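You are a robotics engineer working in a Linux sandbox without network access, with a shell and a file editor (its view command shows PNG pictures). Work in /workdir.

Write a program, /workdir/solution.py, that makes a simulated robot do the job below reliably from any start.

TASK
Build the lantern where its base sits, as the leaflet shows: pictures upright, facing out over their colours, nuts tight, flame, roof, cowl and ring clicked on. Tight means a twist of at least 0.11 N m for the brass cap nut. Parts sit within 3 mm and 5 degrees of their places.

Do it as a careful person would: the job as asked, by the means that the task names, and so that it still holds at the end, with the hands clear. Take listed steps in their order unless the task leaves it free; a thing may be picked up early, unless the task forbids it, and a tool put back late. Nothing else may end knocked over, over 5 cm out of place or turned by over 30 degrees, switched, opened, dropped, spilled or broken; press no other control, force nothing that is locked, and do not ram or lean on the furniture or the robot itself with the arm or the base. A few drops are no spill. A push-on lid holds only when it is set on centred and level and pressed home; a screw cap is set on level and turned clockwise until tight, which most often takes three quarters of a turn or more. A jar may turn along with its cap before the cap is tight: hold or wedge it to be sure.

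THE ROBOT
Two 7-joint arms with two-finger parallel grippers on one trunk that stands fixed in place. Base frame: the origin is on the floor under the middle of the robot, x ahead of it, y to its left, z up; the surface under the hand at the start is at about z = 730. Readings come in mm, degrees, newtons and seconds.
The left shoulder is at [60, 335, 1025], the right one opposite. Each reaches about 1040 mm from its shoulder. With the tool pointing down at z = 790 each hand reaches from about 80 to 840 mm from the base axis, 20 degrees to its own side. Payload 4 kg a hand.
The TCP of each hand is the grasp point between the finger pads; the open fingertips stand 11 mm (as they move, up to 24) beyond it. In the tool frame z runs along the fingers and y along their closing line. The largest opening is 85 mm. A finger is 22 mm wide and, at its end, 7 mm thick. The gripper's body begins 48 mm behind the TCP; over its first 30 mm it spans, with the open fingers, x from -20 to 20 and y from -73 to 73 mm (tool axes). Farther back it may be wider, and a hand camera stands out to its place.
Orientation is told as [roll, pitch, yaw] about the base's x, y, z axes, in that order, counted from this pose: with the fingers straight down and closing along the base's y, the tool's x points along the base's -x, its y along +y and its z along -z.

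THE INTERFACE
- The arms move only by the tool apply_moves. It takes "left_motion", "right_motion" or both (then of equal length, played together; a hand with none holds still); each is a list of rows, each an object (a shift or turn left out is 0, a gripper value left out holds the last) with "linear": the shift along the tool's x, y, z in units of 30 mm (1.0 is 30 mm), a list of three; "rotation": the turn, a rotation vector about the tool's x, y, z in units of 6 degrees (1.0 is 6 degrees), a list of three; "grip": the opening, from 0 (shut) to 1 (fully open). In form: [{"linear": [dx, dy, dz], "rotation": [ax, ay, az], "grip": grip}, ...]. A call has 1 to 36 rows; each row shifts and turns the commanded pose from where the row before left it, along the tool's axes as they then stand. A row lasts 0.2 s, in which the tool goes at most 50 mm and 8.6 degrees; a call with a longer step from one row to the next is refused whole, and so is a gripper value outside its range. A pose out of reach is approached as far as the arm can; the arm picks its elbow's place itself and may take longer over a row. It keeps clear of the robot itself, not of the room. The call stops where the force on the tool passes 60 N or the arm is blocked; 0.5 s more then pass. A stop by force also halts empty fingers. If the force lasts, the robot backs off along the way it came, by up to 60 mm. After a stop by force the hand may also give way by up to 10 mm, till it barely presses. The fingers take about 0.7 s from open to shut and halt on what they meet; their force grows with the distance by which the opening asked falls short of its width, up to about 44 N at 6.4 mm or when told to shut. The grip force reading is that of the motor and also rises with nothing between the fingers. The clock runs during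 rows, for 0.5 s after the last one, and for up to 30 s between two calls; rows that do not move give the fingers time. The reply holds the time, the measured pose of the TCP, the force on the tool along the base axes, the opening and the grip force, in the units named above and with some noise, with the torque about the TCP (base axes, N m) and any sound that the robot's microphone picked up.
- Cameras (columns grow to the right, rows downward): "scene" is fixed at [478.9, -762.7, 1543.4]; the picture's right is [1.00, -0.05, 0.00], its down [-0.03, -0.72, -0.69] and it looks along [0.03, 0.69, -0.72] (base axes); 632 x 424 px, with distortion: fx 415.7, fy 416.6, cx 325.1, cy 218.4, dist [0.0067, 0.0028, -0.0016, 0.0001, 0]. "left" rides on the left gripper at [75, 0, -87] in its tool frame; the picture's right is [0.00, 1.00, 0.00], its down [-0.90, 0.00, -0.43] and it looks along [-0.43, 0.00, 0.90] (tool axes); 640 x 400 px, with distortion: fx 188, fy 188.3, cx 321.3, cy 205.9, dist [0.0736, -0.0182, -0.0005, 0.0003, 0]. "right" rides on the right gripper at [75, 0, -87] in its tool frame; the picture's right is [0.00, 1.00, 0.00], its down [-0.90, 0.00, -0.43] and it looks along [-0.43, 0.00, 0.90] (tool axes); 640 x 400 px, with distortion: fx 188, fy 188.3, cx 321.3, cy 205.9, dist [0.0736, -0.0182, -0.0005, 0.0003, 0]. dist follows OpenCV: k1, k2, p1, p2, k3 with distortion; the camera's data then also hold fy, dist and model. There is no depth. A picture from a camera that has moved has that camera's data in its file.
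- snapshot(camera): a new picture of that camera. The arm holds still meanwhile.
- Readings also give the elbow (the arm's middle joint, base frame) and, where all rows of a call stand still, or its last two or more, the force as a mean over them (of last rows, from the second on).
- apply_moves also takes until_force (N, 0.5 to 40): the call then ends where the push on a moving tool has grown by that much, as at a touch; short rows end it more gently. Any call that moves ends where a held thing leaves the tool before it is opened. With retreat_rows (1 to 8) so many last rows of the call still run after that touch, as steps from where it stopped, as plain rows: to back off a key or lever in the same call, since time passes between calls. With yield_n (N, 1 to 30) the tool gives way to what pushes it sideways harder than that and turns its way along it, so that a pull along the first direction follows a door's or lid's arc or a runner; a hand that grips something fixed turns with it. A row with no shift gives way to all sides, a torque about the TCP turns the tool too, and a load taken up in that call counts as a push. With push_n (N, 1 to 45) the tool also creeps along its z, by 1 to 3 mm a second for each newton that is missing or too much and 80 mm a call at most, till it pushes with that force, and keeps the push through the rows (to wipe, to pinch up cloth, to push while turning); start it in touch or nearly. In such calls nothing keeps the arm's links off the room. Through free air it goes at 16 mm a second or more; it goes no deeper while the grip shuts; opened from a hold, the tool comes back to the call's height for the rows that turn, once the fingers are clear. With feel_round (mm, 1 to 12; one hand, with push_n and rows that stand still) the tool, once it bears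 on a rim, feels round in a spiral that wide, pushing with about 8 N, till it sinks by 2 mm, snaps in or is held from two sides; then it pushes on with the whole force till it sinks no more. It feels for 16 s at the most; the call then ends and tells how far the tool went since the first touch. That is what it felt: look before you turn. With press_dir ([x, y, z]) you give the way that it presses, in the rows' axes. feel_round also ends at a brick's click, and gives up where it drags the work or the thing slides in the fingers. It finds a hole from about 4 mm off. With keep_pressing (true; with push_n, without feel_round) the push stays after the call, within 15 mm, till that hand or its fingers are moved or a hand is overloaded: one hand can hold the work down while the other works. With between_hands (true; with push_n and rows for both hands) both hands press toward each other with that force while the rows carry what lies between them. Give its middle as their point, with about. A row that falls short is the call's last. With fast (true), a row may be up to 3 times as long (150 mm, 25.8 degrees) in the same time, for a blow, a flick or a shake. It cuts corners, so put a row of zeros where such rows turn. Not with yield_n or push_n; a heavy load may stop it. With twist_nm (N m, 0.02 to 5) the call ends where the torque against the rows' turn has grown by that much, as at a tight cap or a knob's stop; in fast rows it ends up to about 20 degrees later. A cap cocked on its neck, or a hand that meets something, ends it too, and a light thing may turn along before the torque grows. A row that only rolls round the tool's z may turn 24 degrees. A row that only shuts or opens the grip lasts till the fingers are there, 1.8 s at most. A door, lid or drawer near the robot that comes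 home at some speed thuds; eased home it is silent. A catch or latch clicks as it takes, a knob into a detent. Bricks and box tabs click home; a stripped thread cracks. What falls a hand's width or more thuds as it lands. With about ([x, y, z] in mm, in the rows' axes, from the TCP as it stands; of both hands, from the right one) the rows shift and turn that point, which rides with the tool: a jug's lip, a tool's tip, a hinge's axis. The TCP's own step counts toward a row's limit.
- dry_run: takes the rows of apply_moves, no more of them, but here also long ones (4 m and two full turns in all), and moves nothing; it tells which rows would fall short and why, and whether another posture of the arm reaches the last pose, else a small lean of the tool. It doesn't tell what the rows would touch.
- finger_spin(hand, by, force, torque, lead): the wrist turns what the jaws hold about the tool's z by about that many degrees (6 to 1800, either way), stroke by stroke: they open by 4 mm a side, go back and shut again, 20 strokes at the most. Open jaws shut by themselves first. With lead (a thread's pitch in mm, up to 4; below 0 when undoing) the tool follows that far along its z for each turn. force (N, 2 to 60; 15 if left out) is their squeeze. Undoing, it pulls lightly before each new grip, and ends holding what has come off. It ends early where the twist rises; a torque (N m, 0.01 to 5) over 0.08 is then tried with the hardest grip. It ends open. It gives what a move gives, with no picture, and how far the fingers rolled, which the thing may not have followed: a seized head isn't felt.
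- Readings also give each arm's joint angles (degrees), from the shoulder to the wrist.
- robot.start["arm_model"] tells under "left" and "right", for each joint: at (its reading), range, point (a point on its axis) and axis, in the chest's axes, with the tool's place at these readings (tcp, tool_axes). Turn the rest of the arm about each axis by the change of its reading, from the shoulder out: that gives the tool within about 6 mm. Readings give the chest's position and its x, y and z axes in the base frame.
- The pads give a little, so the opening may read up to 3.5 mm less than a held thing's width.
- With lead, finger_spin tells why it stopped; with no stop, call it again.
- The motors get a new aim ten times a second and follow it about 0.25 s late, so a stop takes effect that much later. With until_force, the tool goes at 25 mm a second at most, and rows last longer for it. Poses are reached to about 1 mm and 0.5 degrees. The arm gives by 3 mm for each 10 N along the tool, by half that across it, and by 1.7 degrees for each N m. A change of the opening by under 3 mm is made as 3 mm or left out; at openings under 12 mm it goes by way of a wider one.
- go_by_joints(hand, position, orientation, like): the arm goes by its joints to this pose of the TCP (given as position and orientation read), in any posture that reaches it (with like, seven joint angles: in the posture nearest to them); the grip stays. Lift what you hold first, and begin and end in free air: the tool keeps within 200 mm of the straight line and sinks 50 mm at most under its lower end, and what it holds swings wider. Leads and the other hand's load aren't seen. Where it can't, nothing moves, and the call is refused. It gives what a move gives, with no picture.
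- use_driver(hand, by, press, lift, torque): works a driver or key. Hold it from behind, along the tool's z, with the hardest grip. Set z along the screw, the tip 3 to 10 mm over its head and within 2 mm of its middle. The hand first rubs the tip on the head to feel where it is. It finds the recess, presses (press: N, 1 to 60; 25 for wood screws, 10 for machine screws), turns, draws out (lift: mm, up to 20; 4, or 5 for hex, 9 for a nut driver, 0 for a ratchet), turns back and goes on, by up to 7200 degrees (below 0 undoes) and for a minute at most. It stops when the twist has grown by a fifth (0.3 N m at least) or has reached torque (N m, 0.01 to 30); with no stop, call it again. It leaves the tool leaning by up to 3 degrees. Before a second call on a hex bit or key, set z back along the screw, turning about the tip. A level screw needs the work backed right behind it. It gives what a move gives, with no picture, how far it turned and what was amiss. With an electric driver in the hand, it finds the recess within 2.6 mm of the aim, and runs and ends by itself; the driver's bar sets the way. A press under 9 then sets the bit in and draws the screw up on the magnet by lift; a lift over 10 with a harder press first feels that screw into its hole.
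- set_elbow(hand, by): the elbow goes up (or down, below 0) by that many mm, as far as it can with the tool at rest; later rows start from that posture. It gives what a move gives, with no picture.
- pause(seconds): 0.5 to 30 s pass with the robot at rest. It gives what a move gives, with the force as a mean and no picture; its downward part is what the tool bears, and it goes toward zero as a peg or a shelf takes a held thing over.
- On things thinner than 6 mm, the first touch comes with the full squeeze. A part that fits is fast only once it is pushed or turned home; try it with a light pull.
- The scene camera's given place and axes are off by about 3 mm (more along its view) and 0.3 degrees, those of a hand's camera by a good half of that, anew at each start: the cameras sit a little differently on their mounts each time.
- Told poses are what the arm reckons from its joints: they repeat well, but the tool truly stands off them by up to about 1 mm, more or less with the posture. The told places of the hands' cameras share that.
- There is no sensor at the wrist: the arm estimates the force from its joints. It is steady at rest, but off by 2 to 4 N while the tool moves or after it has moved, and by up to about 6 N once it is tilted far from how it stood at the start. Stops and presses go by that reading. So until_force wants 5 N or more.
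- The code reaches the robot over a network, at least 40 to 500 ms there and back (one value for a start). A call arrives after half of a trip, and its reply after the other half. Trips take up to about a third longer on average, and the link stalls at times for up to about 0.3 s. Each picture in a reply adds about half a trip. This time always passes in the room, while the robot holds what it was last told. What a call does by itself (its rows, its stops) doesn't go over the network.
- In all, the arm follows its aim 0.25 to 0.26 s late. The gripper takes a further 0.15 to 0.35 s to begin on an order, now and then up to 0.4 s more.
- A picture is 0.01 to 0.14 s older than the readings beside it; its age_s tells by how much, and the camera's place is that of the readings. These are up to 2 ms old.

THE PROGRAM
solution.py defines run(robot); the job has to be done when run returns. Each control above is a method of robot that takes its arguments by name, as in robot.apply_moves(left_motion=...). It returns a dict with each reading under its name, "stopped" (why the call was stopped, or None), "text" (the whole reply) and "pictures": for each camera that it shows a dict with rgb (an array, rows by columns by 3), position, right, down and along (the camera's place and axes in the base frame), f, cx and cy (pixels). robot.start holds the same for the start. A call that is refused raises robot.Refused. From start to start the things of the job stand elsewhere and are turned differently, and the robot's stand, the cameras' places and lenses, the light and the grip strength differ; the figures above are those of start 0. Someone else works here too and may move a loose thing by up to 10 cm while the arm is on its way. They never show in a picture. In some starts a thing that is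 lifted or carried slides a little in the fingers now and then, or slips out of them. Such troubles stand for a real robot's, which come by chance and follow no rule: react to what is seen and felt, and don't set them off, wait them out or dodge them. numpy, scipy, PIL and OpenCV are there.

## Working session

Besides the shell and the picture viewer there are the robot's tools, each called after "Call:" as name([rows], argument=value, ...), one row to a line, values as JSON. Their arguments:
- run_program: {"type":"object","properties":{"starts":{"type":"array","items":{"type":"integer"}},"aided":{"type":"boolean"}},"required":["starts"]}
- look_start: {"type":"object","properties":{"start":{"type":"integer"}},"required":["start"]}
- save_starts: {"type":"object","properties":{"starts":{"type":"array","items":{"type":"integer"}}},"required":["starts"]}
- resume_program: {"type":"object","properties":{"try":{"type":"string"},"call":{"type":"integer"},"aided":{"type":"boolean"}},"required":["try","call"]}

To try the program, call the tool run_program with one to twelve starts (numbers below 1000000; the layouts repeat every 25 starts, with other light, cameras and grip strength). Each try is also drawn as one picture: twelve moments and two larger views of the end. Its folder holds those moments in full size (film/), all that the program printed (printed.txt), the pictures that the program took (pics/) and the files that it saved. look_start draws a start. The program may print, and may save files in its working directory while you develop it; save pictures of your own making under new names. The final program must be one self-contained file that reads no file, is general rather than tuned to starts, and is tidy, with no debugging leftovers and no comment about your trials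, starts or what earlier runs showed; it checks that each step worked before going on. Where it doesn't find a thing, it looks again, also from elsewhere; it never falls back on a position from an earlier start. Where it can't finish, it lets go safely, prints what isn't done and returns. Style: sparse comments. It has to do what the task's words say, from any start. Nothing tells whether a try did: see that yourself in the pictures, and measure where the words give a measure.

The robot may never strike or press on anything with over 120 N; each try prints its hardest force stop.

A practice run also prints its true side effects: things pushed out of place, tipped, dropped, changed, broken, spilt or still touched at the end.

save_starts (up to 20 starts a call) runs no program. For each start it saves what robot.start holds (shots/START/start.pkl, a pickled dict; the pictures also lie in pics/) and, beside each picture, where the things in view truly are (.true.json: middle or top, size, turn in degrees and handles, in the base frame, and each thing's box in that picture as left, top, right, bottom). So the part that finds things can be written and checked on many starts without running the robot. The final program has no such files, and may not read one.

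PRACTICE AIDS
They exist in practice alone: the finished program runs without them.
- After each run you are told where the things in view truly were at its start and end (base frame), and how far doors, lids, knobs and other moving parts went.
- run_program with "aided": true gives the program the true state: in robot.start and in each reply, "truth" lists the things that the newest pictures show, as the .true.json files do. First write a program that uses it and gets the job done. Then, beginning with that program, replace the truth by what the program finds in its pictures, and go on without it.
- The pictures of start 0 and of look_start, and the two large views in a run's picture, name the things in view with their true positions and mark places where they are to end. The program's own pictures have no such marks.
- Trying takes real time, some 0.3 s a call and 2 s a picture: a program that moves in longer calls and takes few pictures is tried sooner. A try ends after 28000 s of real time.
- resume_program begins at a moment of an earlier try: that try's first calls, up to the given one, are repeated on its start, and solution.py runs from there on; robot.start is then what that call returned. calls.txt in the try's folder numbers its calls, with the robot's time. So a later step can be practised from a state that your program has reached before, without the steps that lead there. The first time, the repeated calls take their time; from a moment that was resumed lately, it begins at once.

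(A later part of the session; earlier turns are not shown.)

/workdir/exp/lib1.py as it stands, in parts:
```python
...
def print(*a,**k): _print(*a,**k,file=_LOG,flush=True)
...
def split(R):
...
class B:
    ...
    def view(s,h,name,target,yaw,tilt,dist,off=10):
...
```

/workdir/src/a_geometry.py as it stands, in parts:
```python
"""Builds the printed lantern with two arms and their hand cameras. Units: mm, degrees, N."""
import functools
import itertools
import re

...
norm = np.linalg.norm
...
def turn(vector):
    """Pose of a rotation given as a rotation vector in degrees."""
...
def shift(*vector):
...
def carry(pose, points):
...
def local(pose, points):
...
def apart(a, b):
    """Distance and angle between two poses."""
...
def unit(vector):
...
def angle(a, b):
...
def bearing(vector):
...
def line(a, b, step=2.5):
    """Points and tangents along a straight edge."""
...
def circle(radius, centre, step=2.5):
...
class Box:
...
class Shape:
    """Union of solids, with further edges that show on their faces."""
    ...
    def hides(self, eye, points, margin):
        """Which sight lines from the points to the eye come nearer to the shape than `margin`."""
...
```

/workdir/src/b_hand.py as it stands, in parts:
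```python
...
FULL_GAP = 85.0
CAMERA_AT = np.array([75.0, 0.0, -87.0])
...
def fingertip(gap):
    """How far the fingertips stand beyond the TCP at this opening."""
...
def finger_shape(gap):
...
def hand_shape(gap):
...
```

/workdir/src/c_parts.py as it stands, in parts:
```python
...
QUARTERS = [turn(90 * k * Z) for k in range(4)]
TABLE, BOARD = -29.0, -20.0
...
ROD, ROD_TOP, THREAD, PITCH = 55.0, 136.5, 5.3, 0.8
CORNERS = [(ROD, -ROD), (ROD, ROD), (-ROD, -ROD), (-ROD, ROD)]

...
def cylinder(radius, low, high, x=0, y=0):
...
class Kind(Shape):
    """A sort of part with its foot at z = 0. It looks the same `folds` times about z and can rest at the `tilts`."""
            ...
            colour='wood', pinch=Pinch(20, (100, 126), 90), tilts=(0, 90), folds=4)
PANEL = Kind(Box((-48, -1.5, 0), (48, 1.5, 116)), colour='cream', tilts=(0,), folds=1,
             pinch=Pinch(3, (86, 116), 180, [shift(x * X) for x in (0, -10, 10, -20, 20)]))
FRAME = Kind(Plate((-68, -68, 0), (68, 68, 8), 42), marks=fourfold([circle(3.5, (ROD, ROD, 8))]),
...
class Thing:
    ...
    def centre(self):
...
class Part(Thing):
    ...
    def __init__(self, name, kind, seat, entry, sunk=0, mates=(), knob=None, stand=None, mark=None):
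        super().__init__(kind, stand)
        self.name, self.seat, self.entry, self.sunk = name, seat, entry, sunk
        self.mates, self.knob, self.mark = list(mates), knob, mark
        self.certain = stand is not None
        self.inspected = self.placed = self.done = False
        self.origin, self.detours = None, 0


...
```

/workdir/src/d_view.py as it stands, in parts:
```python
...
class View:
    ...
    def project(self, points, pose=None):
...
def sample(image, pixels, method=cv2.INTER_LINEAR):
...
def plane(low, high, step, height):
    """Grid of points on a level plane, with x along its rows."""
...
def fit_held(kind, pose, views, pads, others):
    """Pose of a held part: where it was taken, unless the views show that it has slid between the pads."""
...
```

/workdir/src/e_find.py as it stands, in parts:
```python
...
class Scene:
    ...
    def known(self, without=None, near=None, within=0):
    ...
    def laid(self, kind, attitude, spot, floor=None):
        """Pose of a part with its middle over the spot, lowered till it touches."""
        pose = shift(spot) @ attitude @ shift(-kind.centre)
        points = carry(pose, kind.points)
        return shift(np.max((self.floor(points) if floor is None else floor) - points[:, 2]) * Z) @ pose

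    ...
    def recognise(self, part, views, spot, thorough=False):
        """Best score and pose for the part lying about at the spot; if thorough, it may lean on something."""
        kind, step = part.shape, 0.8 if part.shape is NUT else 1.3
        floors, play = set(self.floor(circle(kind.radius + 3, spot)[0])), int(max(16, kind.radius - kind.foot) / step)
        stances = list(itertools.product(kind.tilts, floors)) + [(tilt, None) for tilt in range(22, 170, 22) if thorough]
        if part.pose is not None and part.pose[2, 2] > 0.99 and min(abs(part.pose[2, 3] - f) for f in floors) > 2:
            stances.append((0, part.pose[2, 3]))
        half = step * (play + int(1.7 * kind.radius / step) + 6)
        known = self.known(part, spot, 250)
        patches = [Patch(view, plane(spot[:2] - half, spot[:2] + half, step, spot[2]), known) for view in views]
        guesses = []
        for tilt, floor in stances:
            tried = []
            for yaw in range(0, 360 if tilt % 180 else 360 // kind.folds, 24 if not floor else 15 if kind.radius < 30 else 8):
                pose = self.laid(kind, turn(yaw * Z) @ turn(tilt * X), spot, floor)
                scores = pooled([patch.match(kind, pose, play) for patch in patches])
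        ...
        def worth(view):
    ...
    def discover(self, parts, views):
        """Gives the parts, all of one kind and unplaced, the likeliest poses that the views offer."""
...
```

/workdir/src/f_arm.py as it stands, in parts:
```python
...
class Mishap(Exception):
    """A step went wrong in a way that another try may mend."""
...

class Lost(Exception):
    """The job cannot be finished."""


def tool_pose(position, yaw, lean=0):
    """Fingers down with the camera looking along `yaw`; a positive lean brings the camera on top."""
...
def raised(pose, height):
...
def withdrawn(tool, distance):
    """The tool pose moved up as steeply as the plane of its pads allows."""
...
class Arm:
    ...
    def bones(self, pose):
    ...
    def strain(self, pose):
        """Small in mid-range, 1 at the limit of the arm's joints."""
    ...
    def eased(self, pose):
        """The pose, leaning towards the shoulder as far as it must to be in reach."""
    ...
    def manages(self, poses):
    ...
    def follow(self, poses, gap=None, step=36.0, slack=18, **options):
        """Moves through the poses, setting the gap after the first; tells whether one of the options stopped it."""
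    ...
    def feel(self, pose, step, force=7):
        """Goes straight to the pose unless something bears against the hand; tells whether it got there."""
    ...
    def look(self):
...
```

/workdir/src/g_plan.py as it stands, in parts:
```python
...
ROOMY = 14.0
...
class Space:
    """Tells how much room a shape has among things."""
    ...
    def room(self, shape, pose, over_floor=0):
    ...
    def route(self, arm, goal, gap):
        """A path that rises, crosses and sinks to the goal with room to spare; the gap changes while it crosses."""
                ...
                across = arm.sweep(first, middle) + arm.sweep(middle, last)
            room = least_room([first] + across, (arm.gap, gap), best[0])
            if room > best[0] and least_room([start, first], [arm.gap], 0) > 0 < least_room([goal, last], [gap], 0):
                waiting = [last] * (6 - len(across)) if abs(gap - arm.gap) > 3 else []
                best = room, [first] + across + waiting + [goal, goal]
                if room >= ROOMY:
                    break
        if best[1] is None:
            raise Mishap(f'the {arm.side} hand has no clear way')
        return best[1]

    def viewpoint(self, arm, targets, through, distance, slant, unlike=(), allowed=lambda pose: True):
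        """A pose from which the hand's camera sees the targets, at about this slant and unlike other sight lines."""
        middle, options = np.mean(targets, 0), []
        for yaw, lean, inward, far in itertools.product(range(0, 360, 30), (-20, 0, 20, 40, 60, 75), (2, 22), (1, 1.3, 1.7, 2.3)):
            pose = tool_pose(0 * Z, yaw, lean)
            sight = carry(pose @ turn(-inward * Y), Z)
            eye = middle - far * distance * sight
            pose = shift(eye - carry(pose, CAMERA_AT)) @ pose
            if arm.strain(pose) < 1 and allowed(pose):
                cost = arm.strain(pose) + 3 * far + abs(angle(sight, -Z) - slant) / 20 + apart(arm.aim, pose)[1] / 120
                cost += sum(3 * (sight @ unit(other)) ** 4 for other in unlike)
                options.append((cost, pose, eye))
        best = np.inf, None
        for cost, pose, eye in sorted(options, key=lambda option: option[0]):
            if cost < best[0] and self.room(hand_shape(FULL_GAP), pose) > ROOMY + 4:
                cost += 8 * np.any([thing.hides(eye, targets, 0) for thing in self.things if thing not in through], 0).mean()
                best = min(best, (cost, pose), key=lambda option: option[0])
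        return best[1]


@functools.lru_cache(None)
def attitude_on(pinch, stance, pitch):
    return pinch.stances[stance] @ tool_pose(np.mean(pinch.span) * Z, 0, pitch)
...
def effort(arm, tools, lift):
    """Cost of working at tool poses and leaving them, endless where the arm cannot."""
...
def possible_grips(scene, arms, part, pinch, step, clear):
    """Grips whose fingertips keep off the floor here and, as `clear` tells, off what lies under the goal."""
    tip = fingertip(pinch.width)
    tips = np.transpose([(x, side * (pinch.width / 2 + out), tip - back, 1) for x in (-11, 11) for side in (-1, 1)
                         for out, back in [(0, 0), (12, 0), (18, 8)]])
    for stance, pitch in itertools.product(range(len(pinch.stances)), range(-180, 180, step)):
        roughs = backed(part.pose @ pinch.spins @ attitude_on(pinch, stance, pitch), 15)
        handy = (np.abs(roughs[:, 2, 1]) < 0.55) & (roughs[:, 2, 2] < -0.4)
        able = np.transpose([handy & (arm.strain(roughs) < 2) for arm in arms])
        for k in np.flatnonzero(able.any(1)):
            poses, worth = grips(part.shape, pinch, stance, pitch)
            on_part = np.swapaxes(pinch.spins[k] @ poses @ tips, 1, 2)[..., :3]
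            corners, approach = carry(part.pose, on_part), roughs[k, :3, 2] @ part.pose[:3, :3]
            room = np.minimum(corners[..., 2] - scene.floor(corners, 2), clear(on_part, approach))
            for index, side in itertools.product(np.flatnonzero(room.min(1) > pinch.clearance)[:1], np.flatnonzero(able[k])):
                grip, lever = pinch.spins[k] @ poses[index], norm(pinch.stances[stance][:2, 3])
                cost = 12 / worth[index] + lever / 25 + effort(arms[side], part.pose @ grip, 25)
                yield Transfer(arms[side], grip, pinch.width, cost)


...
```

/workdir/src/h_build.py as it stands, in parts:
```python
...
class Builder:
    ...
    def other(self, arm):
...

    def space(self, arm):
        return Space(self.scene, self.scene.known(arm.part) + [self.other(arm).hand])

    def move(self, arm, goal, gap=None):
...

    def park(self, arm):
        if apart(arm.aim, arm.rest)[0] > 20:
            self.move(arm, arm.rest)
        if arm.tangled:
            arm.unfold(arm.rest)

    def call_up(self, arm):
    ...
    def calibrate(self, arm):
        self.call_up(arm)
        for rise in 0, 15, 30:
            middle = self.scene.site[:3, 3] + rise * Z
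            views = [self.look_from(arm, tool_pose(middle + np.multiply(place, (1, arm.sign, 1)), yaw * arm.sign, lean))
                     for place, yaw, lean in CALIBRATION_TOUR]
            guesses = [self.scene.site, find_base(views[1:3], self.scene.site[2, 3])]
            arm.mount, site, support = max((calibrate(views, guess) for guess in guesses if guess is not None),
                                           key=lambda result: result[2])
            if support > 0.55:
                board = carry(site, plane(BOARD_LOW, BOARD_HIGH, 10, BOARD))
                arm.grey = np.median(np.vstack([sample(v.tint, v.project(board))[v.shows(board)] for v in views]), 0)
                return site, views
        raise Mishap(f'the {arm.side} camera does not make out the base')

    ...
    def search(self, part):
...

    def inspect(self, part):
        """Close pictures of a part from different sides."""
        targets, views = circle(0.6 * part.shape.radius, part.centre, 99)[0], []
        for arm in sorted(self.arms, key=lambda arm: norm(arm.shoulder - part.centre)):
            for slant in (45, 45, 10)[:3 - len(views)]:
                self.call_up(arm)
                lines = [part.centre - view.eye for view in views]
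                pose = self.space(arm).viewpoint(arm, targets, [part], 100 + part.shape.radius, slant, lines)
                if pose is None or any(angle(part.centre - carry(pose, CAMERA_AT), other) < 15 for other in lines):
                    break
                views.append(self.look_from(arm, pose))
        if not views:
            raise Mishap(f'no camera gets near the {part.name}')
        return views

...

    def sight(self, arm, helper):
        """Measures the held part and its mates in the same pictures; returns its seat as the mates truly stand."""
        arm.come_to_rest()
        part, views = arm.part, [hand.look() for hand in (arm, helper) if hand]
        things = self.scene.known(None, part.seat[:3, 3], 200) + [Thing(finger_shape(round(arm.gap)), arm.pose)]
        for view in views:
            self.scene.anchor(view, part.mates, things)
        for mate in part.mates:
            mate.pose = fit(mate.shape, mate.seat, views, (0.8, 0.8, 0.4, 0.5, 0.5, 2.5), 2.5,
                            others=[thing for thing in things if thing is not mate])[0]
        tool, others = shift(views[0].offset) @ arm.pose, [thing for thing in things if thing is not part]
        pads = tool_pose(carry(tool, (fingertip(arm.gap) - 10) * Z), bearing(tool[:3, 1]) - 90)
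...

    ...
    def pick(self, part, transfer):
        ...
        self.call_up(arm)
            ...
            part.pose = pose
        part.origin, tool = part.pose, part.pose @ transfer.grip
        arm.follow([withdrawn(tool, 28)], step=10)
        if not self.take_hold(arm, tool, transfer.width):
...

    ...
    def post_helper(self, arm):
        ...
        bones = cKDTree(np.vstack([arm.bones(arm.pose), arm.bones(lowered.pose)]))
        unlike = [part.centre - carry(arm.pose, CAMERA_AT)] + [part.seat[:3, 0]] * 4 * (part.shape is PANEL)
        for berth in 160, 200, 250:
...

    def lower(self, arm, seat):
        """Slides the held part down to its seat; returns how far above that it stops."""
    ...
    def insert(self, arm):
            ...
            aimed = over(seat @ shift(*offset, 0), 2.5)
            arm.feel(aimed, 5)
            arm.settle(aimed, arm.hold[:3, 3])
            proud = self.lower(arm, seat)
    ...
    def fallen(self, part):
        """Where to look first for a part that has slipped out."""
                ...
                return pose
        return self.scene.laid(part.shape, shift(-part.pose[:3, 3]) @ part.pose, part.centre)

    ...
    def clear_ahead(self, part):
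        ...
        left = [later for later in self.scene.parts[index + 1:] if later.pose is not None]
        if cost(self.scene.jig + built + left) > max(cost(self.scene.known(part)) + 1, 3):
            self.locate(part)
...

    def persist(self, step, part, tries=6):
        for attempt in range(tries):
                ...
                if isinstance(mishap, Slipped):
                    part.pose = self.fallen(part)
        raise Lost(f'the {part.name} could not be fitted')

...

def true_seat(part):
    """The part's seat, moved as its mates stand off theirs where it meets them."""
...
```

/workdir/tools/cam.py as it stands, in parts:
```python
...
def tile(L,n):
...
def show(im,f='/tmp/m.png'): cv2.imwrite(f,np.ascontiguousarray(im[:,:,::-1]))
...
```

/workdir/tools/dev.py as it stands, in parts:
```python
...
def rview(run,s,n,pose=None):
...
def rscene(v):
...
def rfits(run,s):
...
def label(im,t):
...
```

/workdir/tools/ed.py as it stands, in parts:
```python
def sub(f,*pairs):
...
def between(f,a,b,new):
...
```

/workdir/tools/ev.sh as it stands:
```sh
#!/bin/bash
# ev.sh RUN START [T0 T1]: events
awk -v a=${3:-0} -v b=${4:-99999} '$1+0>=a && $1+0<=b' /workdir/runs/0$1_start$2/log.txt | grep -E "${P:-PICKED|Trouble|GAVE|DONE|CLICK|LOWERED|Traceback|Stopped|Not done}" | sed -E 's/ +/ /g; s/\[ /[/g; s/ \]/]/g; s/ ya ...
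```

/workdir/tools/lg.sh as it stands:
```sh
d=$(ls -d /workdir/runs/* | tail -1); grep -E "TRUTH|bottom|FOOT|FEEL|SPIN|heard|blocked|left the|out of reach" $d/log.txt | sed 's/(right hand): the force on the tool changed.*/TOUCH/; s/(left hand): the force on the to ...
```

```bash
cd /workdir && N=8 python tools/why.py 0 -1 0; N=8 python tools/why.py 10 -1 0; C=150 P="Trouble|GAVE|LOCATED cap|PICKED cap" tools/ev.sh 16 100 | head -30; C=150 P="Trouble|GAVE|LOCATED cap|PICKED cap" tools/ev.sh 15 10 | head -30
```

```text
cap nut [821.63  60.33 739.5 ] [0.98 0.18 0.01]
84
   l w20 cost 3.8 lean 16 cam@  13 post [723.  65.  29.] room 5.0/5.0 solid 14 at [110. 145. 105.]
   l w20 cost inf lean 14 cam@  12 post [736.  80.  29.] room 7.0/3.6 solid 14 at [110. 145. 105.]
   l w20 cost inf lean 12 cam@  11 post [749.  82.  28.] room 5.9/2.2 solid 2 at [140. 108. -20.]
   l w20 cost 3.6 lean 19 cam@  13 post [708.  56.  31.] room 2.3/1.2 solid 7 at [110. 155.  62.]
   l w20 cost 2.1 lean 19 cam@  10 post [720.  63.  38.] room 1.7/0.8 solid 6 at [110. 145.  62.]
   l w20 cost inf lean 13 cam@  10 post [748.  82.  33.] room 4.9/0.8 solid 7 at [110. 145.  66.]
   r w20 cost inf lean 21 cam@   7 post [745.  71. -16.] room 4.7/-1.4 solid 16 at [ 58.  55. 102.]
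   l w20 cost inf lean 12 cam@-169 post [ 749.   82. -152.] room 3.0/-1.8 solid 17 at [ 58.  55. 136.]
cap nut [836.58 118.85 739.5 ] [ 0.01  0.   -1.  ]
600
   r w20 cost 2.7 lean 48 cam@  69 post [731.  53.  72.] room 8.3/7.1 solid 3 at [140. 148. -20.]
   r w20 cost inf lean 42 cam@  69 post [745.  61.  60.] room 8.5/7.1 solid 3 at [140. 148. -20.]
   r w20 cost inf lean 42 cam@-111 post [ 745.   61. -120.] room 8.5/7.1 solid 9 at [140. 148. -20.]
   r w20 cost inf lean 45 cam@  69 post [737.  60.  62.] room 8.4/7.2 solid 3 at [140. 148. -20.]
   r w20 cost inf lean 45 cam@-111 post [ 737.   60. -118.] room 8.2/7.2 solid 19 at [140.  18. -20.]
   r w20 cost 2.1 lean 45 cam@  59 post [710.  38.  66.] room 2.0/1.5 solid 6 at [110. 145.  38.]
   r w20 cost 2.1 lean 45 cam@-121 post [ 710.   38. -114.] room 2.0/1.5 solid 12 at [110. 145.  38.]
   r w20 cost 2.7 lean 48 cam@-111 post [ 731.   53. -108.] room 1.7/1.7 solid 19 at [140.  18. -20.]
 142.0 LOCATED cap nut [647.7 -159.5 749.2] cpu 2 T [173.3 219.5 -9.2] tilt 88/0.5
 163.5 LOCATED cap nut [820.9 59.6 740.2] cpu 5 T [0.1 0.4 -0.2] tilt 88/89.5
1132.9 LOCATED cap nut [472.9 156.5 749.5] cpu 3 T [0.1 0.5 -0.5] tilt 0/0.6
1157.8 PICKED cap nut right cost 2.3 open 38.8 lean 27->27 T [-0.4 0.1 -0.9] tilt 1/0.4
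1408.8 LOCATED cap nut [647.6 -159.5 749.2] cpu 1 T [0.4 0.5 -0.2] tilt 0/0.5
1423.4 PICKED cap nut right cost 2.4 open 38.8 lean 18->18 T [-0.3 0.4 -0.4] tilt 0/0.7
1673.5 LOCATED cap nut [820.5 59.8 740.3] cpu 6 T [0.5 0.2 -0.3] tilt 88/89.4
1673.5 Trouble: the cap nut cannot be reached.
1695.1 LOCATED cap nut [820.6 59.8 740.3] cpu 6 T [0.4 0.2 -0.3] tilt 88/88.9
1695.1 Trouble: the cap nut cannot be reached.
1716.5 LOCATED cap nut [820.5 59.9 740.4] cpu 6 T [0.5 0.1 -0.4] tilt 88/89.2
1716.5 Trouble: the cap nut cannot be reached.
1737.6 LOCATED cap nut [820.6 59.7 740.1] cpu 6 T [0.4 0.3 -0.1] tilt 88/88.8
1737.6 Trouble: the cap nut cannot be reached.
1758.7 LOCATED cap nut [820.4 59.9 740.3] cpu 6 T [0.6 0.1 -0.3] tilt 88/89.4
1758.7 Trouble: the cap nut cannot be reached.
1779.8 LOCATED cap nut [820.6 59.9 740.4] cpu 6 T [0.4 0.1 -0.4] tilt 88/88.8
1779.8 Trouble: the cap nut cannot be reached.
1779.8 GAVE UP cap nut the cap nut could not be fitted
1808.0 LOCATED cap nut [515.1 255.5 749.6] cpu 2 T [-0.1 0.5 -0.6] tilt 0/0.1
1821.4 PICKED cap nut left cost 1.4 open 38.8 lean 0->0 T [-0. 0.4 -0.5] tilt 0/0.2
1016.8 LOCATED cap nut [836.6 118.4 740.4] cpu 2 T [0.4 -0.4 -0.4] tilt 180/179.7
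1040.2 PICKED cap nut right cost 3.6 open 38.8 lean 45->45 T [1.1 0.1 0.1] tilt 180/179.7
1069.9 LOCATED cap nut [602.6 -314.9 749.8] cpu 1 T [0.4 -0.1 -0.8] tilt 87/89.0
1084.3 PICKED cap nut right cost 4.8 open 38.8 lean 26->63 T [0.1 -0.9 -0.1] tilt 87/88.8
1111.9 LOCATED cap nut [598.4 -313.4 749.4] cpu 1 T [0.6 0.4 -0.4] tilt 0/0.3
1127.3 PICKED cap nut right cost 1.9 open 38.8 lean 9->9 T [0.4 -0.4 -1.] tilt 0/0.4
1380.2 LOCATED cap nut [786.9 -82.7 748.4] cpu 3 T [-70.9 1.7 146.6] tilt 0/0.3
1380.2 Trouble: the right hand has no clear way.
1398.7 LOCATED cap nut [786.9 -82.7 748.4] cpu 3 T [-70.9 1.7 146.6] tilt 0/0.4
1419.9 PICKED cap nut right cost 3.6 open 38.8 lean 36->36 T [-71.5 1. 100.7] tilt 0/0.4
1689.5 LOCATED cap nut [445.3 132.2 740.1] cpu 3 T [-0.3 -0.2 -0.1] tilt 0/0.5
1706.5 PICKED cap nut left cost 2.2 open 38.8 lean 18->18 T [0.6 0.4 -0.3] tilt 0/0.1
1980.3 LOCATED cap nut [499.7 -25.4 749.3] cpu 1 T [0.3 0.4 -0.3] tilt 0/0.3
2001.8 PICKED cap nut left cost 1.5 open 38.8 lean 0->0 T [-0.5 -0. -1.2] tilt 1/0.4
2004.3 Trouble: the cap nut slipped out.
2048.0 LOCATED cap nut [434.1 -25.2 740.4] cpu 9 T [0.9 0.2 -0.4] tilt 85/88.2
2072.4 PICKED cap nut left cost 5.3 open 28.8 lean 34->54 T [-0.4 0.3 0.2] tilt 85/88.2
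2112.7 LOCATED cap nut [607.6 225.5 749.5] cpu 2 T [-0.6 0.5 -0.5] tilt 0/0.3
2133.6 PICKED cap nut left cost 1.4 open 38.8 lean 0->0 T [-0.7 0.2 -1.] tilt 0/0.5
```

View /workdir/start0/pics/000_scene.png

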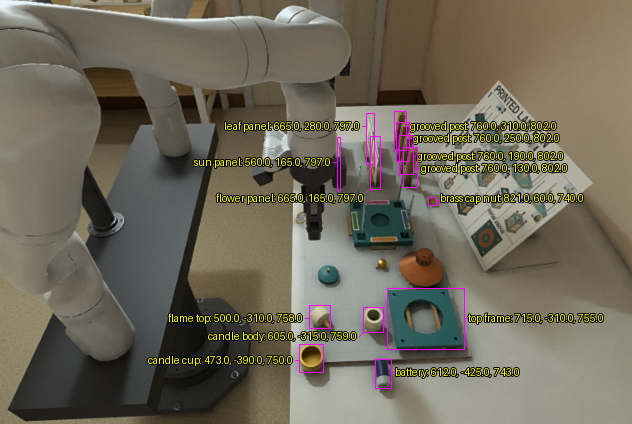

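```bash
cd /workdir && grep -h "Trouble" runs/01[56]_*/log.txt | sed -E 's/.*Trouble: //' | sort | uniq -c | sort -rn | head -40; grep "MOVED" runs/01[56]_*/log.txt | grep -v "016_start105" | grep -vE "release|tighten|bear_down" | sed -E 's/runs\///; s/\/log.txt//; s/\.0//g' | cut -c1-150 | head -50
```

```text
     44 the right arm was held up.
     12 the cap nut cannot be reached.
      7 the cap nut slipped out.
      5 the robot refused a move: it found no way there; nothing moved.
      5 the post cannot be reached.
      5 the fingers missed the ring.
      3 the top frame cannot be made out.
      3 the left arm was held up.
      2 the sun panel cannot be made out.
      2 the ring slipped out.
      2 the right hand has no clear way.
      2 the leaf panel slipped out.
      1 the top frame slipped out.
      1 the sun panel slipped out.
      1 the post slipped out.
      1 the left hand has no clear way.
      1 the flower panel slipped out.
      1 the candle cup slipped out.
      1 a cap nut is not tight yet.
      1 a cap nut does not get tight.
015_start10:2004.3 MOVED brass cap nut [500, -25, 793] [479, -11, 751] 80 install/insert/move
015_start10:2008.8 MOVED brass cap nut [479, -11, 751] [435, -25, 740] 85 recover/park/move
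015_start21:1587.5 MOVED brass cap nut [507, 75, 749] [506, 82, 749] 0 install/pick/lift
015_start4: 130.3 MOVED candle cup [473, -157, 750] [528, -94, 750] 0 install/locate/inspect/move
015_start9: 949.1 MOVED top frame [714, -260, 800] [723, -295, 755] 0 install/insert/move
015_start9:2746.5 MOVED brass cap nut [439, 231, 785] [613, -273, 749] 88 install/set_aside/put_down/move
016_start108: 154 MOVED flame top [576, -340, 758] [583, -344, 758] 90 install/pick
016_start108: 155 MOVED flame top [583, -344, 758] [596, -350, 758] 90 install/pick
016_start108:1538.8 MOVED brass cap nut [490, 114, 794] [538, 55, 749] 87 install/insert/move
016_start112:2134.4 MOVED brass cap nut [576, -325, 793] [518, -323, 749] 89 install/set_aside/put_down
016_start118:2238.8 MOVED brass cap nut [514, 69, 795] [550, 78, 749] 164 install/insert/move
016_start124: 759.8 MOVED grooved post [761, 309, 847] [733, 261, 802] 1 install/insert/move
016_start124: 771.2 MOVED grooved post [734, 260, 802] [733, 185, 749] 90 install/locate/inspect/move
```

```bash
cd /workdir && cat tools/ed.py; cat exp/x14.py | head -40; cat > /tmp/a.py <<'E'
import sys; sys.path.insert(0,'/workdir/tools')
from dev import *
L=[]
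for run,s in [(16,115),(16,118)]:
  for kind,vs,p0,(pose,sup),tag in rfits(run,s):
    if kind=='PANEL' and 'sight' in tag and len(vs)==2 and len(L)<10:
        m,vp=vs[1]; v=rview(run,s,m,vp)
        side=np.sign(local(pose,v.eye)[1])
        g=carry(turn(90*X),plane((-55,-8),(55,122),0.4,-1.5*side)); im=sample(v.rgb,v.project(carry(pose,g)))[::-1].clip(0,255).astype(np.uint8).copy()
        for z in (0,10,20): cv2.line(im,(0,int((122-z)/0.4)),(15,int((122-z)/0.4)),(255,0,0))
        L.append(label(im,'%d %d %.2f'%(m,side,sup)))
show(tile(L,5))
E
python /tmp/a.py
```

```text
def sub(f,*pairs):
    f='/workdir/'+f; s=open(f).read()
    for a,b in zip(pairs[::2],pairs[1::2]):
        assert s.count(a)==1,(s.count(a),a)
        s=s.replace(a,b)
    open(f,'w').write(s)
def between(f,a,b,new):
    "replace from the start of a up to the start of b (None: end of file)"
    f='/workdir/'+f; s=open(f).read(); assert s.count(a)==1,(s.count(a),a)
    i=s.index(a); j=len(s) if b is None else s.index(b,i+1)
    open(f,'w').write(s[:i]+new+s[j:])

def _exp(self):
    global LIMIT, TRIES
    LIMIT, TRIES = 640, 3
    self.survey(); P = self.scene.parts
    do = lambda p: self.persist(self.install, p)
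    if _START in (3, 7, 13, 14):
        for k in {3: (0, 2), 7: (1, 3), 13: (3, 0), 14: (2, 1)}[_START]: do(P[13 + k])
    elif _START in (15, 16, 17, 24, 8):
        roof, cowl, ring = P[-3:]
        self.locate(roof)
        roof.seat = shift(roof.pose[:3, 3]); roof.pose = roof.seat
        cowl.seat = roof.seat @ shift(61 * Z); ring.seat = cowl.seat @ shift(20 * Z) @ turn(90 * Z)
        do(cowl); do(ring); self.inspect(ring); self.recover()
    elif _START == 18:
        rs = np.random.RandomState(1)
        for arm in self.arms:
            self.park(self.other(arm))
            for base in tool_pose((605, -25, 990), 180, 20), tool_pose((715, -25, 980), 180 - 60 * arm.sign, 20):
                base = arm.eased(base)
                self.move(arm, base)
                for mode in range(4):
                    for k in range(5):
                        goal = shift(*rs.uniform(-1.2, 1.2, 2), 0) @ base @ turn(rs.uniform(-.5, .5, 3))
                        if mode == 0: arm.follow([goal])
                        if mode == 1: arm.follow([raised(goal, 4), goal], step=2)
                        if mode == 2: arm.follow([goal]); arm.settle(goal)
                        if mode == 3: arm.follow([raised(goal, 15), goal], step=5)
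                        print('SETTLE', arm.side, mode, *np.round(arm.pose[:3, 3] - goal[:3, 3], 2), *np.round(rotation_vector(arm.pose @ inverse(goal)), 2))
        for p in P[:1]: do(p)
    else:
        for p in P[:8]: do(p)
Builder.build = _exp
```

View /tmp/m.png

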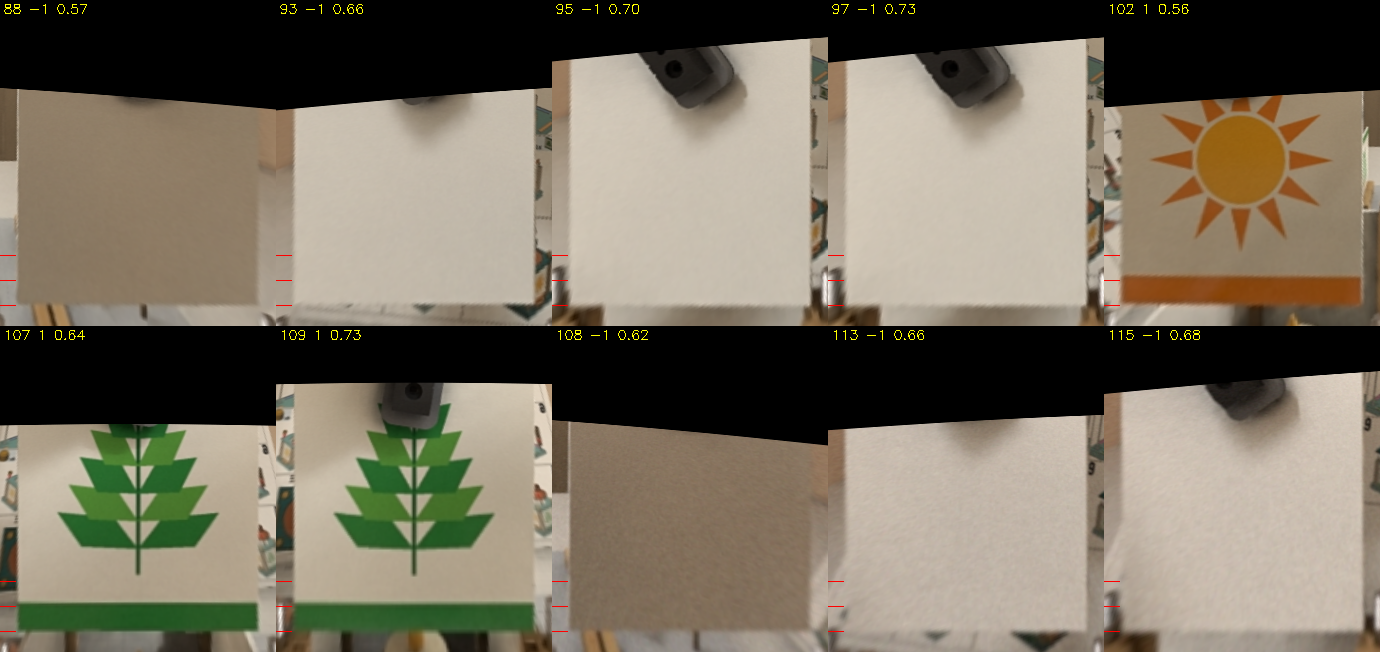

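```bash
cd /workdir && cp -r src /tmp/src_016 && mkdir -p old && cp -r src old/src_016 && cat > /tmp/e.py <<'E'
import sys; sys.path.insert(0,'/workdir/tools')
from ed import *
sub('src/a_geometry.py','import functools\n','import functools\nimport heapq\n')
sub('src/c_parts.py',
"""PANEL = Kind(Box((-48, -1.5, 0), (48, 1.5, 116)), colour='cream', tilts=(0,), folds=1,
""","""PANEL = Kind(Box((-48, -1.5, 0), (48, 1.5, 116)), marks=[line((-48, 1.5, STRIPE), (48, 1.5, STRIPE), 4)],
             colour='cream', tilts=(0,), folds=1,
""",
"CORNERS = [(ROD","STRIPE = 11.6\nCORNERS = [(ROD",
"""        self.inspected = self.placed = self.done = False
        self.origin, self.detours = None, 0
""","""        self.inspected = self.astray = self.placed = self.done = False
        self.origin, self.detours, self.tried = None, 0, []

    @property
    def spot(self):
        return carry(self.pose, self.shape.coloured.centre)
""")
sub('src/e_find.py',
"shift(spot) @ attitude @ shift(-kind.centre)","shift(spot) @ attitude @ shift(-kind.coloured.centre)",
"""        if part.pose is not None and part.pose[2, 2] > 0.99 and min(abs(part.pose[2, 3] - f) for f in floors) > 2:
            stances.append((0, part.pose[2, 3]))
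""","""        if norm((spot - part.seat[:3, 3])[:2]) < 10:
            stances.append((0, part.seat[2, 3]))
""",
"int(max(16, kind.radius - kind.foot) / step)","int(max(20, kind.radius - kind.foot) / step)")
between('src/g_plan.py','    def viewpoint(','@functools.lru_cache(None)\ndef attitude_on',
'''    def viewpoints(self, arm, targets, through, distance, slant, unlike=(), bother=lambda pose: 0):
        """Poses, the best first, from which the camera sees the targets at about this slant and unlike other lines."""
        middle, queue = np.mean(targets, 0), []
        for yaw, lean, inward, far in itertools.product(range(0, 360, 30), (-20, 0, 20, 40, 60, 75), (2, 22),
                                                        (1, 1.3, 1.7, 2.3)):
            pose = tool_pose(0 * Z, yaw, lean)
            sight = carry(pose @ turn(-inward * Y), Z)
            pose = shift(middle - far * distance * sight - carry(pose, CAMERA_AT)) @ pose
            if arm.strain(pose) < 1:
                cost = arm.strain(pose) + 3 * far + abs(angle(sight, -Z) - slant) / 20 + apart(arm.aim, pose)[1] / 120
                cost += bother(pose) + sum(3 * (sight @ unit(other)) ** 4 for other in unlike)
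                heapq.heappush(queue, (cost, len(queue), False, pose))
        screens = [thing for thing in self.things if thing not in through]
        while queue and queue[0][0] < np.inf:
            cost, index, checked, pose = heapq.heappop(queue)
            if checked:
                yield pose
            elif self.room(hand_shape(FULL_GAP), pose) > ROOMY + 4:
                hidden = np.any([screen.hides(carry(pose, CAMERA_AT), targets, 0) for screen in screens], 0)
                heapq.heappush(queue, (cost + 8 * hidden.mean(), index, True, pose))


''')
sub('src/g_plan.py',
"""                cost = 12 / worth[index] + lever / 25 + effort(arms[side], part.pose @ grip, 25)
""","""                cost = 12 / worth[index] + lever / 25 + effort(arms[side], part.pose @ grip, 25)
                cost += sum(np.less(apart(part.pose @ grip, tool), 30).all() for tool in part.tried)
""")
sub('src/h_build.py',
"""    def park(self, arm):
""","""    def take_station(self, arm, poses, space):
        \"\"\"Moves the open hand to the first of the poses that it has a plain way to; tells whether there was one.\"\"\"
        for pose in itertools.islice(poses, 10):
            with contextlib.suppress(NoWay):
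                if arm.manages(path := space.route(arm, pose, FULL_GAP)):
                    arm.follow(path, FULL_GAP)
                    return True
        return False

    def park(self, arm):
""",
"""        part.origin, tool = part.pose, part.pose @ transfer.grip
""","""        part.origin, tool = part.pose, part.pose @ transfer.grip
""",
"""        self.call_up(arm)
        ready = arm.eased(withdrawn(part.pose @ transfer.grip, 45))
""","""        part.tried.append(part.pose @ transfer.grip)
        self.call_up(arm)
        ready = arm.eased(withdrawn(part.pose @ transfer.grip, 45))
""",
"""            arm.feel(aimed, 5)
            arm.settle""","""            if not arm.feel(aimed, 5):
                aimed = raised(aimed, arm.pose[2, 3] - aimed[2, 3] + 3)
                arm.follow([raised(arm.pose, 3)])
            arm.settle""",
"max(cost(self.scene.known(part)) + 1, 3)","max(cost(self.scene.known(part)) + 0.2, 3)",
"""                    part.pose = self.fallen(part)
""","""                    part.pose, part.astray = self.fallen(part), True
                    part.tried.clear()
""",
"def persist(self, step, part, tries=6)","def persist(self, step, part, tries=8)")
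between('src/h_build.py','    def inspect(self, part):','    def sight(',
'''    def inspect(self, part, wary=False):
        """Pictures of a part from different sides: close ones, or wary ones from outside all that it may stand in."""
        radius, views = part.shape.radius, []
        targets = circle(60 if wary else 0.6 * radius, part.centre, 99)[0]
        zone = Thing(Shape(cylinder(170, TABLE, min(2 * radius, 125))), shift(*part.centre[:2], self.scene.site[2, 3]))
        through = [part, zone] if wary else [part]
        for arm in sorted(self.arms, key=lambda arm: norm(arm.shoulder - part.centre)):
            for slant in (45, 45, 10)[len(views):]:
                self.call_up(arm)
                space = self.space(arm, through[1:])
                lines = [part.centre - view.eye for view in views]
                poses = space.viewpoints(
                    arm, targets, through, (170 if wary else 100) + radius, slant, lines + edgewise(part),
                    lambda pose: np.inf if any(angle(part.centre - carry(pose, CAMERA_AT), line) < 15 for line in lines) else 0)
                if not self.take_station(arm, poses, space):
                    break
                views.append(arm.look())
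        if not views:
            raise Mishap(f'no camera gets near the {part.name}')
        return views

    def track_down(self, part):
        """Looks for a part round where it was last known to be, and then everywhere."""
        if part.pose is not None:
            views = self.inspect(part, wary=True)
            score, part.pose = self.scene.recognise(part, views, part.spot)
            if score < 0.6:
                part.pose = None
                self.scene.discover([part], views)
        if part.pose is None:
            self.search(part)

    def locate(self, part):
        """Makes sure of a loose part's pose, searching for it if it is not where it was."""
        for _ in range(3):
            if part.astray or part.pose is None:
                self.track_down(part)
            views, spot = self.inspect(part), part.spot
            score, pose = self.scene.recognise(part, views, spot)
            if score < 0.62 and len(part.shape.tilts) > 1:
                spot = carry(pose, part.shape.coloured.centre) if score > 0.35 else spot
                score, pose = self.scene.recognise(part, views, spot, thorough=True)
            part.astray = score < 0.42
            if not part.astray:
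                flipped = part.shape is PANEL and pose[:3, 1] @ part.pose[:3, 1] < 0
                part.pose, part.inspected = pose @ QUARTERS[2 * flipped], True
                return
        raise Mishap(f'the {part.name} cannot be made out')

''')
between('src/h_build.py',"        unlike = [part.centre - carry(arm.pose, CAMERA_AT)]",'    def lower(',
'''
        def crowding(pose):
            berth = bones.query(helper.bones(pose))[0].min()
            return np.inf if berth < 160 else max(220 - berth, 0) / 40

        poses = space.viewpoints(helper, targets, [part, lowered], 110 + 0.6 * part.shape.radius, 65,
                                 [part.centre - carry(arm.pose, CAMERA_AT)] + edgewise(part), crowding)
        return helper if self.take_station(helper, poses, space) else None

''')
sub('src/h_build.py',
"""    def space(self, arm):
        return Space(self.scene, self.scene.known(arm.part) + [self.other(arm).hand])
""","""    def space(self, arm, extra=()):
        return Space(self.scene, [*self.scene.known(arm.part), self.other(arm).hand, *extra])
""",
"""def true_seat(part):""",'''def edgewise(part):
    """Sight lines along which a standing panel shows little of itself."""
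    return [part.pose[:3, 0]] * 4 * (part.shape is PANEL and part.pose[2, 2] > 0.9)


def true_seat(part):''',
"        return self.scene.laid(part.shape, shift(-part.pose[:3, 3]) @ part.pose, part.centre)",
"""        back = 40 * unit((part.origin - part.pose)[:3, 3] * (1, 1, 0))
        return self.scene.laid(part.shape, shift(-part.pose[:3, 3]) @ part.pose, part.centre + back)""")
sub('src/a_geometry.py','import functools\n','import contextlib\nimport functools\n')
sub('src/f_arm.py','class Lost(','''class NoWay(Mishap):
    """Things stand in every path to a pose."""


class Lost(''')
sub('src/g_plan.py',"raise Mishap(f'the {arm.side} hand has no clear way')","raise NoWay(f'the {arm.side} hand has no clear way')")
E
python /tmp/e.py && cat > /tmp/a.py <<'E'
import sys; sys.path.insert(0,'/workdir/tools')
from dev import *
# all held panel fits of 016 again, with the stripe
for s in (100,101,105,108,115,121):
  for kind,vs,p0,(pose,sup),tag in rfits(16,s):
    if kind=='PANEL' and tag[-1]=='sight':
        V=[rview(16,s,m,vp) for m,vp in vs]; sc=rscene(V[0]); a=[x for x in V[0].d['arms'] if x[2] is not None][0]; part=sc.parts[a[2]]
        tool=shift(V[0].offset)@a[0]; pads=tool_pose(carry(tool,(fingertip(a[1])-10)*Z),bearing(tool[:3,1])-90)
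        others=sc.known(part,part.seat[:3,3],200)+[Thing(finger_shape(round(a[1])),a[0])]
        new=fit_held(PANEL,p0,V,pads,others); tr=[t for v in V for t in v.truth or [] if t['name']==part.name]
        print(s,[m for m,_ in vs],'old',(pose-p0)[:3,3],'new',(new-p0)[:3,3],'true-new',tr[0]['centre']-carry(new,PANEL.centre) if tr else '')
E
OMP_NUM_THREADS=1 python /tmp/a.py
```

```text
100 [104, 105] old [0.37 0.23 0.1 ] new [0.37 0.23 0.1 ] true-new [ 0.67 -0.1  -0.38]
100 [109, 110] old [-0.34  0.17  0.18] new [-0.34  0.17  0.18] true-new [ 0.33  0.26 -0.33]
100 [114, 115] old [-0.3   0.01  0.14] new [-0.28 -0.02  0.06] true-new [ 0.43 -0.22 -0.12]
100 [119, 120] old [-0.21  0.68  0.  ] new [-0.2   0.68 -0.09] true-new [-0.04 -0.07  0.07]
101 [94, 95] old [ 0.71 -0.13  0.02] new [ 0.67 -0.06 -0.15] true-new [ 1.64 -0.7   1.22]
101 [99, 100] old [-0.14  0.93  0.26] new [-0.14  0.93  0.26] true-new [ 0.88 -0.85  0.64]
101 [104, 105] old [-0.79  0.21 -0.  ] new [-0.79  0.23  0.01] true-new [ 0.38 -0.52  0.02]
101 [109, 110] old [-0.23 -0.08  0.3 ] new [-0.21 -0.05  0.28] true-new [ 0.55 -0.37  1.51]
105 [85, 86] old [-0.07  0.32  0.2 ] new [-0.07  0.32  0.2 ] true-new [-0.59 -0.34 -0.38]
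105 [90, 91] old [-0.34 -8.44 -4.05] new [-0.34 -8.44 -4.06] true-new [-0.31  0.33 -1.11]
105 [95, 96] old [ 0.65 -0.77  9.35] new [ 0.39 -2.19 -1.06] true-new [ 0.47  0.49 -2.63]
105 [97, 98] old [16.27  0.13  1.11] new [-6.54 -1.86 -1.67] true-new [ 9.83  1.   -9.39]
105 [99, 100] old [15.2   0.41  3.14] new [17.42  0.46 -7.7 ] true-new [ 0.41 -0.15 -0.05]
105 [165, 166] old [ -0.12   0.49 -11.98] new [ -0.1    0.45 -23.41] true-new [ 0.67 -0.61 -0.33]
105 [167, 168] old [-0.02  0.38  0.06] new [  0.09   0.07 -11.93] true-new [ 0.19 -1.44  0.08]
108 [101, 102] old [1.6  0.6  0.24] new [1.6  0.6  0.24] true-new [ 0.71 -0.35  0.91]
108 [106, 107] old [ 0.28 -0.56  1.82] new [ 0.28 -0.56  1.82] true-new [ 1.63 -0.21 -0.54]
108 [108, 109] old [0.07 0.2  0.01] new [0.07 0.2  0.01] true-new [ 0.92  0.09 -0.38]
108 [113, 114] old [ 0.06  0.35 -0.29] new [ 0.06  0.34 -0.29] true-new [ 0.84 -0.22  0.73]
108 [118, 119] old [-0.03 -0.57  0.47] new [-0.08 -0.52  0.37] true-new [ 0.65 -0.09 -0.56]
115 [87, 88] old [0.21 0.09 0.1 ] new [0.21 0.09 0.1 ] true-new [ 0.18 -0.5  -0.12]
115 [92, 93] old [ 0.67 -1.03  0.38] new [ 0.67 -1.03  0.38] true-new [0.71 0.32 0.51]
115 [94, 95] old [ 0.22  0.07 -0.15] new [ 0.21  0.07 -0.15] true-new [-0.43 -0.44  0.72]
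115 [96, 97] old [-0.07  0.26 -0.1 ] new [-0.08  0.26 -0.1 ] true-new [-0.53  0.12  0.46]
115 [101, 102] old [-0.29  0.27  0.32] new [-0.04  0.3   0.29] true-new [ 0.21 -0.48  0.01]
115 [106, 107] old [0.13 0.13 0.32] new [0.1  0.15 0.22] true-new [-0.35  0.25  0.41]
115 [108, 109] old [0.34 0.25 0.06] new [ 0.3   0.27 -0.09] true-new [ 0.39 -0.69  0.37]
121 [91, 92] old [0.7  0.21 0.13] new [0.7  0.21 0.13] true-new [ 0.02  0.1  -0.35]
121 [96, 97] old [ 0.56 -0.42  0.32] new [ 0.56 -0.42  0.32] true-new [0.18 0.1  0.07]
121 [98, 99] old [ 0.01 -0.78 -2.8 ] new [ 0.01 -0.78 -2.8 ] true-new [ 0.35 -0.36 -0.28]
121 [100, 101] old [-0.15 -0.17 -0.  ] new [-0.15 -0.17 -0.  ] true-new [ 0.17 -0.16  0.65]
121 [102, 103] old [ 0.27 -0.17  0.07] new [ 0.27 -0.17  0.07] true-new [0.09 0.19 0.31]
121 [111, 112] old [-0.01  2.32  5.26] new [-0.11 -0.55 -3.75] true-new [ 0.75  0.07 -0.73]
121 [113, 114] old [-0.79  0.04 -0.04] new [ -1.39   0.14 -11.87] true-new [ 0.75 -1.78  2.73]
121 [115, 116] old [-0.24  0.04  0.08] new [ -0.31  -0.02 -11.48] true-new [ 0.69 -1.27  2.22]
121 [117, 118] old [-0.6  -0.01  0.06] new [ -0.89  -0.1  -11.48] true-new [ 0.2  -1.45  2.99]
121 [119, 120] old [-0.46 -0.68 -0.08] new [ -2.7   -0.91 -10.66] true-new [ 1.81 -0.24  0.46]
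121 [128, 129] old [-0.75  1.67  0.1 ] new [-0.78  1.69 -0.03] true-new [ 0.79 -0.6  -0.19]
```

```bash
cd /workdir && cat > /tmp/a.py <<'E'
import glob,re,numpy as np
R=[]
for f in sorted(glob.glob('/workdir/runs/01[56]_start*/log.txt')):
    L=open(f).read().split('\n')
    for i,l in enumerate(L):
        m=re.search(r'PICKED ([a-z ]+) (left|right).*TRUE-est \[([^\]]*)\]',l)
        if m:
            d=np.array(m[3].split(),float)
            s=next((x for x in L[i+1:i+14] if ' held ' in x),'')
            h=re.search(r' d \[([^\]]*)\] rot \[([^\]]*)\]',s)
            if (abs(d[2])>2.5 and np.linalg.norm(d[:2])<15) or (h and abs(float(h[1].split()[2]))>2.5): print(f.split('/')[-2],m[1],d,h and h[1],'|',h and h[2])
E
python /tmp/a.py | sed -E 's/ +/ /g'
```

```text
015_start0 battery [-0.5 -0.2 0.3] -2.6 -1.7 -3.4 | -0.5 0.9 -0. 
015_start0 post [ 0.3 -1. -23.3] 0.7 3.5 -22.9 | 1.9 -0.2 -0.4
015_start0 flower panel [0.6 0.7 0.3] 2.1 -0.3 -3. | -0.1 -1. -0.1
015_start1 battery [ 0.3 -0.5 0. ] -2.6 -0.3 -4.2 | 0.1 0.4 -0. 
015_start10 flower panel [ 0.3 -0.1 -14.8] 0.6 0. -14.1 | 0.1 -0.5 -0.1
015_start16 battery [ 0. 0.5 -0.4] -1.5 -0.8 -2.6 | -0.4 0.7 -0. 
015_start23 battery [ 0.6 -0.7 -0.5] -2.1 -0.3 -3.9 | 0. 0.7 -0. 
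015_start3 battery [ 0.5 0.2 -0. ] -1.6 -0.9 -3.5 | -0. -0. 0.
015_start3 flower panel [-0.2 0.8 0.7] 1.9 -0.1 -3.5 | -0.1 -1.2 -0.1
016_start102 sun panel [ 0.2 -1.4 -0. ] 1.5 -0.4 -4.3 | -0.3 -0.6 0. 
016_start102 leaf panel [-0. -0.2 -0.1] -0.4 -1.1 5.6 | -0.4 0.3 0.1
016_start102 top frame [0.9 0.2 0.4] -0.1 0.4 -8.7 | -0. -2.7 0. 
016_start105 wave panel [-0.8 -0.4 0.2] -0.3 -8.4 -4.1 | -4. 0.2 0. 
016_start105 sun panel [-0.8 0.4 0.5] 0.7 -0.8 9.4 | -0.7 -1. -0. 
016_start105 leaf panel [ -0.3 0.4 -23.6] -0.1 0.5 -12. | -0.1 -0.1 0. 
016_start105 top frame [ 0.3 0.2 -10.7] -0.2 -0.8 -11.8 | -7.5 0.1 0.2
016_start108 flame top [ 0.3 0. -24.9] 0. -0.7 -0.2 | -0.1 0. 0. 
016_start108 flame top [ 0.6 0.2 -24. ] -0.4 0.1 -0.6 | 0.1 -0.1 -0. 
016_start108 top frame [0.3 0.3 0.9] 0.2 0.5 -3.9 | -0.2 -1.6 -0.2
016_start108 cap nut [ 0.8 0.6 -1.4] -0.4 -0.5 -8.1 | -3. 1.1 0.1
016_start112 top frame [1.1 1.5 0.3] -0.3 0.4 -3.5 | -0.1 -0.8 0.2
016_start118 wave panel [-0. 0.3 1.2] -0.5 -2.1 -3.7 | -1.4 0.1 0.2
016_start121 sun panel [0. 0.4 0.1] -0. 2.3 5.3 | 1.1 -0.3 0.2
016_start122 battery [ 0.1 0.7 -0.8] -1.2 3. -2.6 | 1. 2.2 0.1
```

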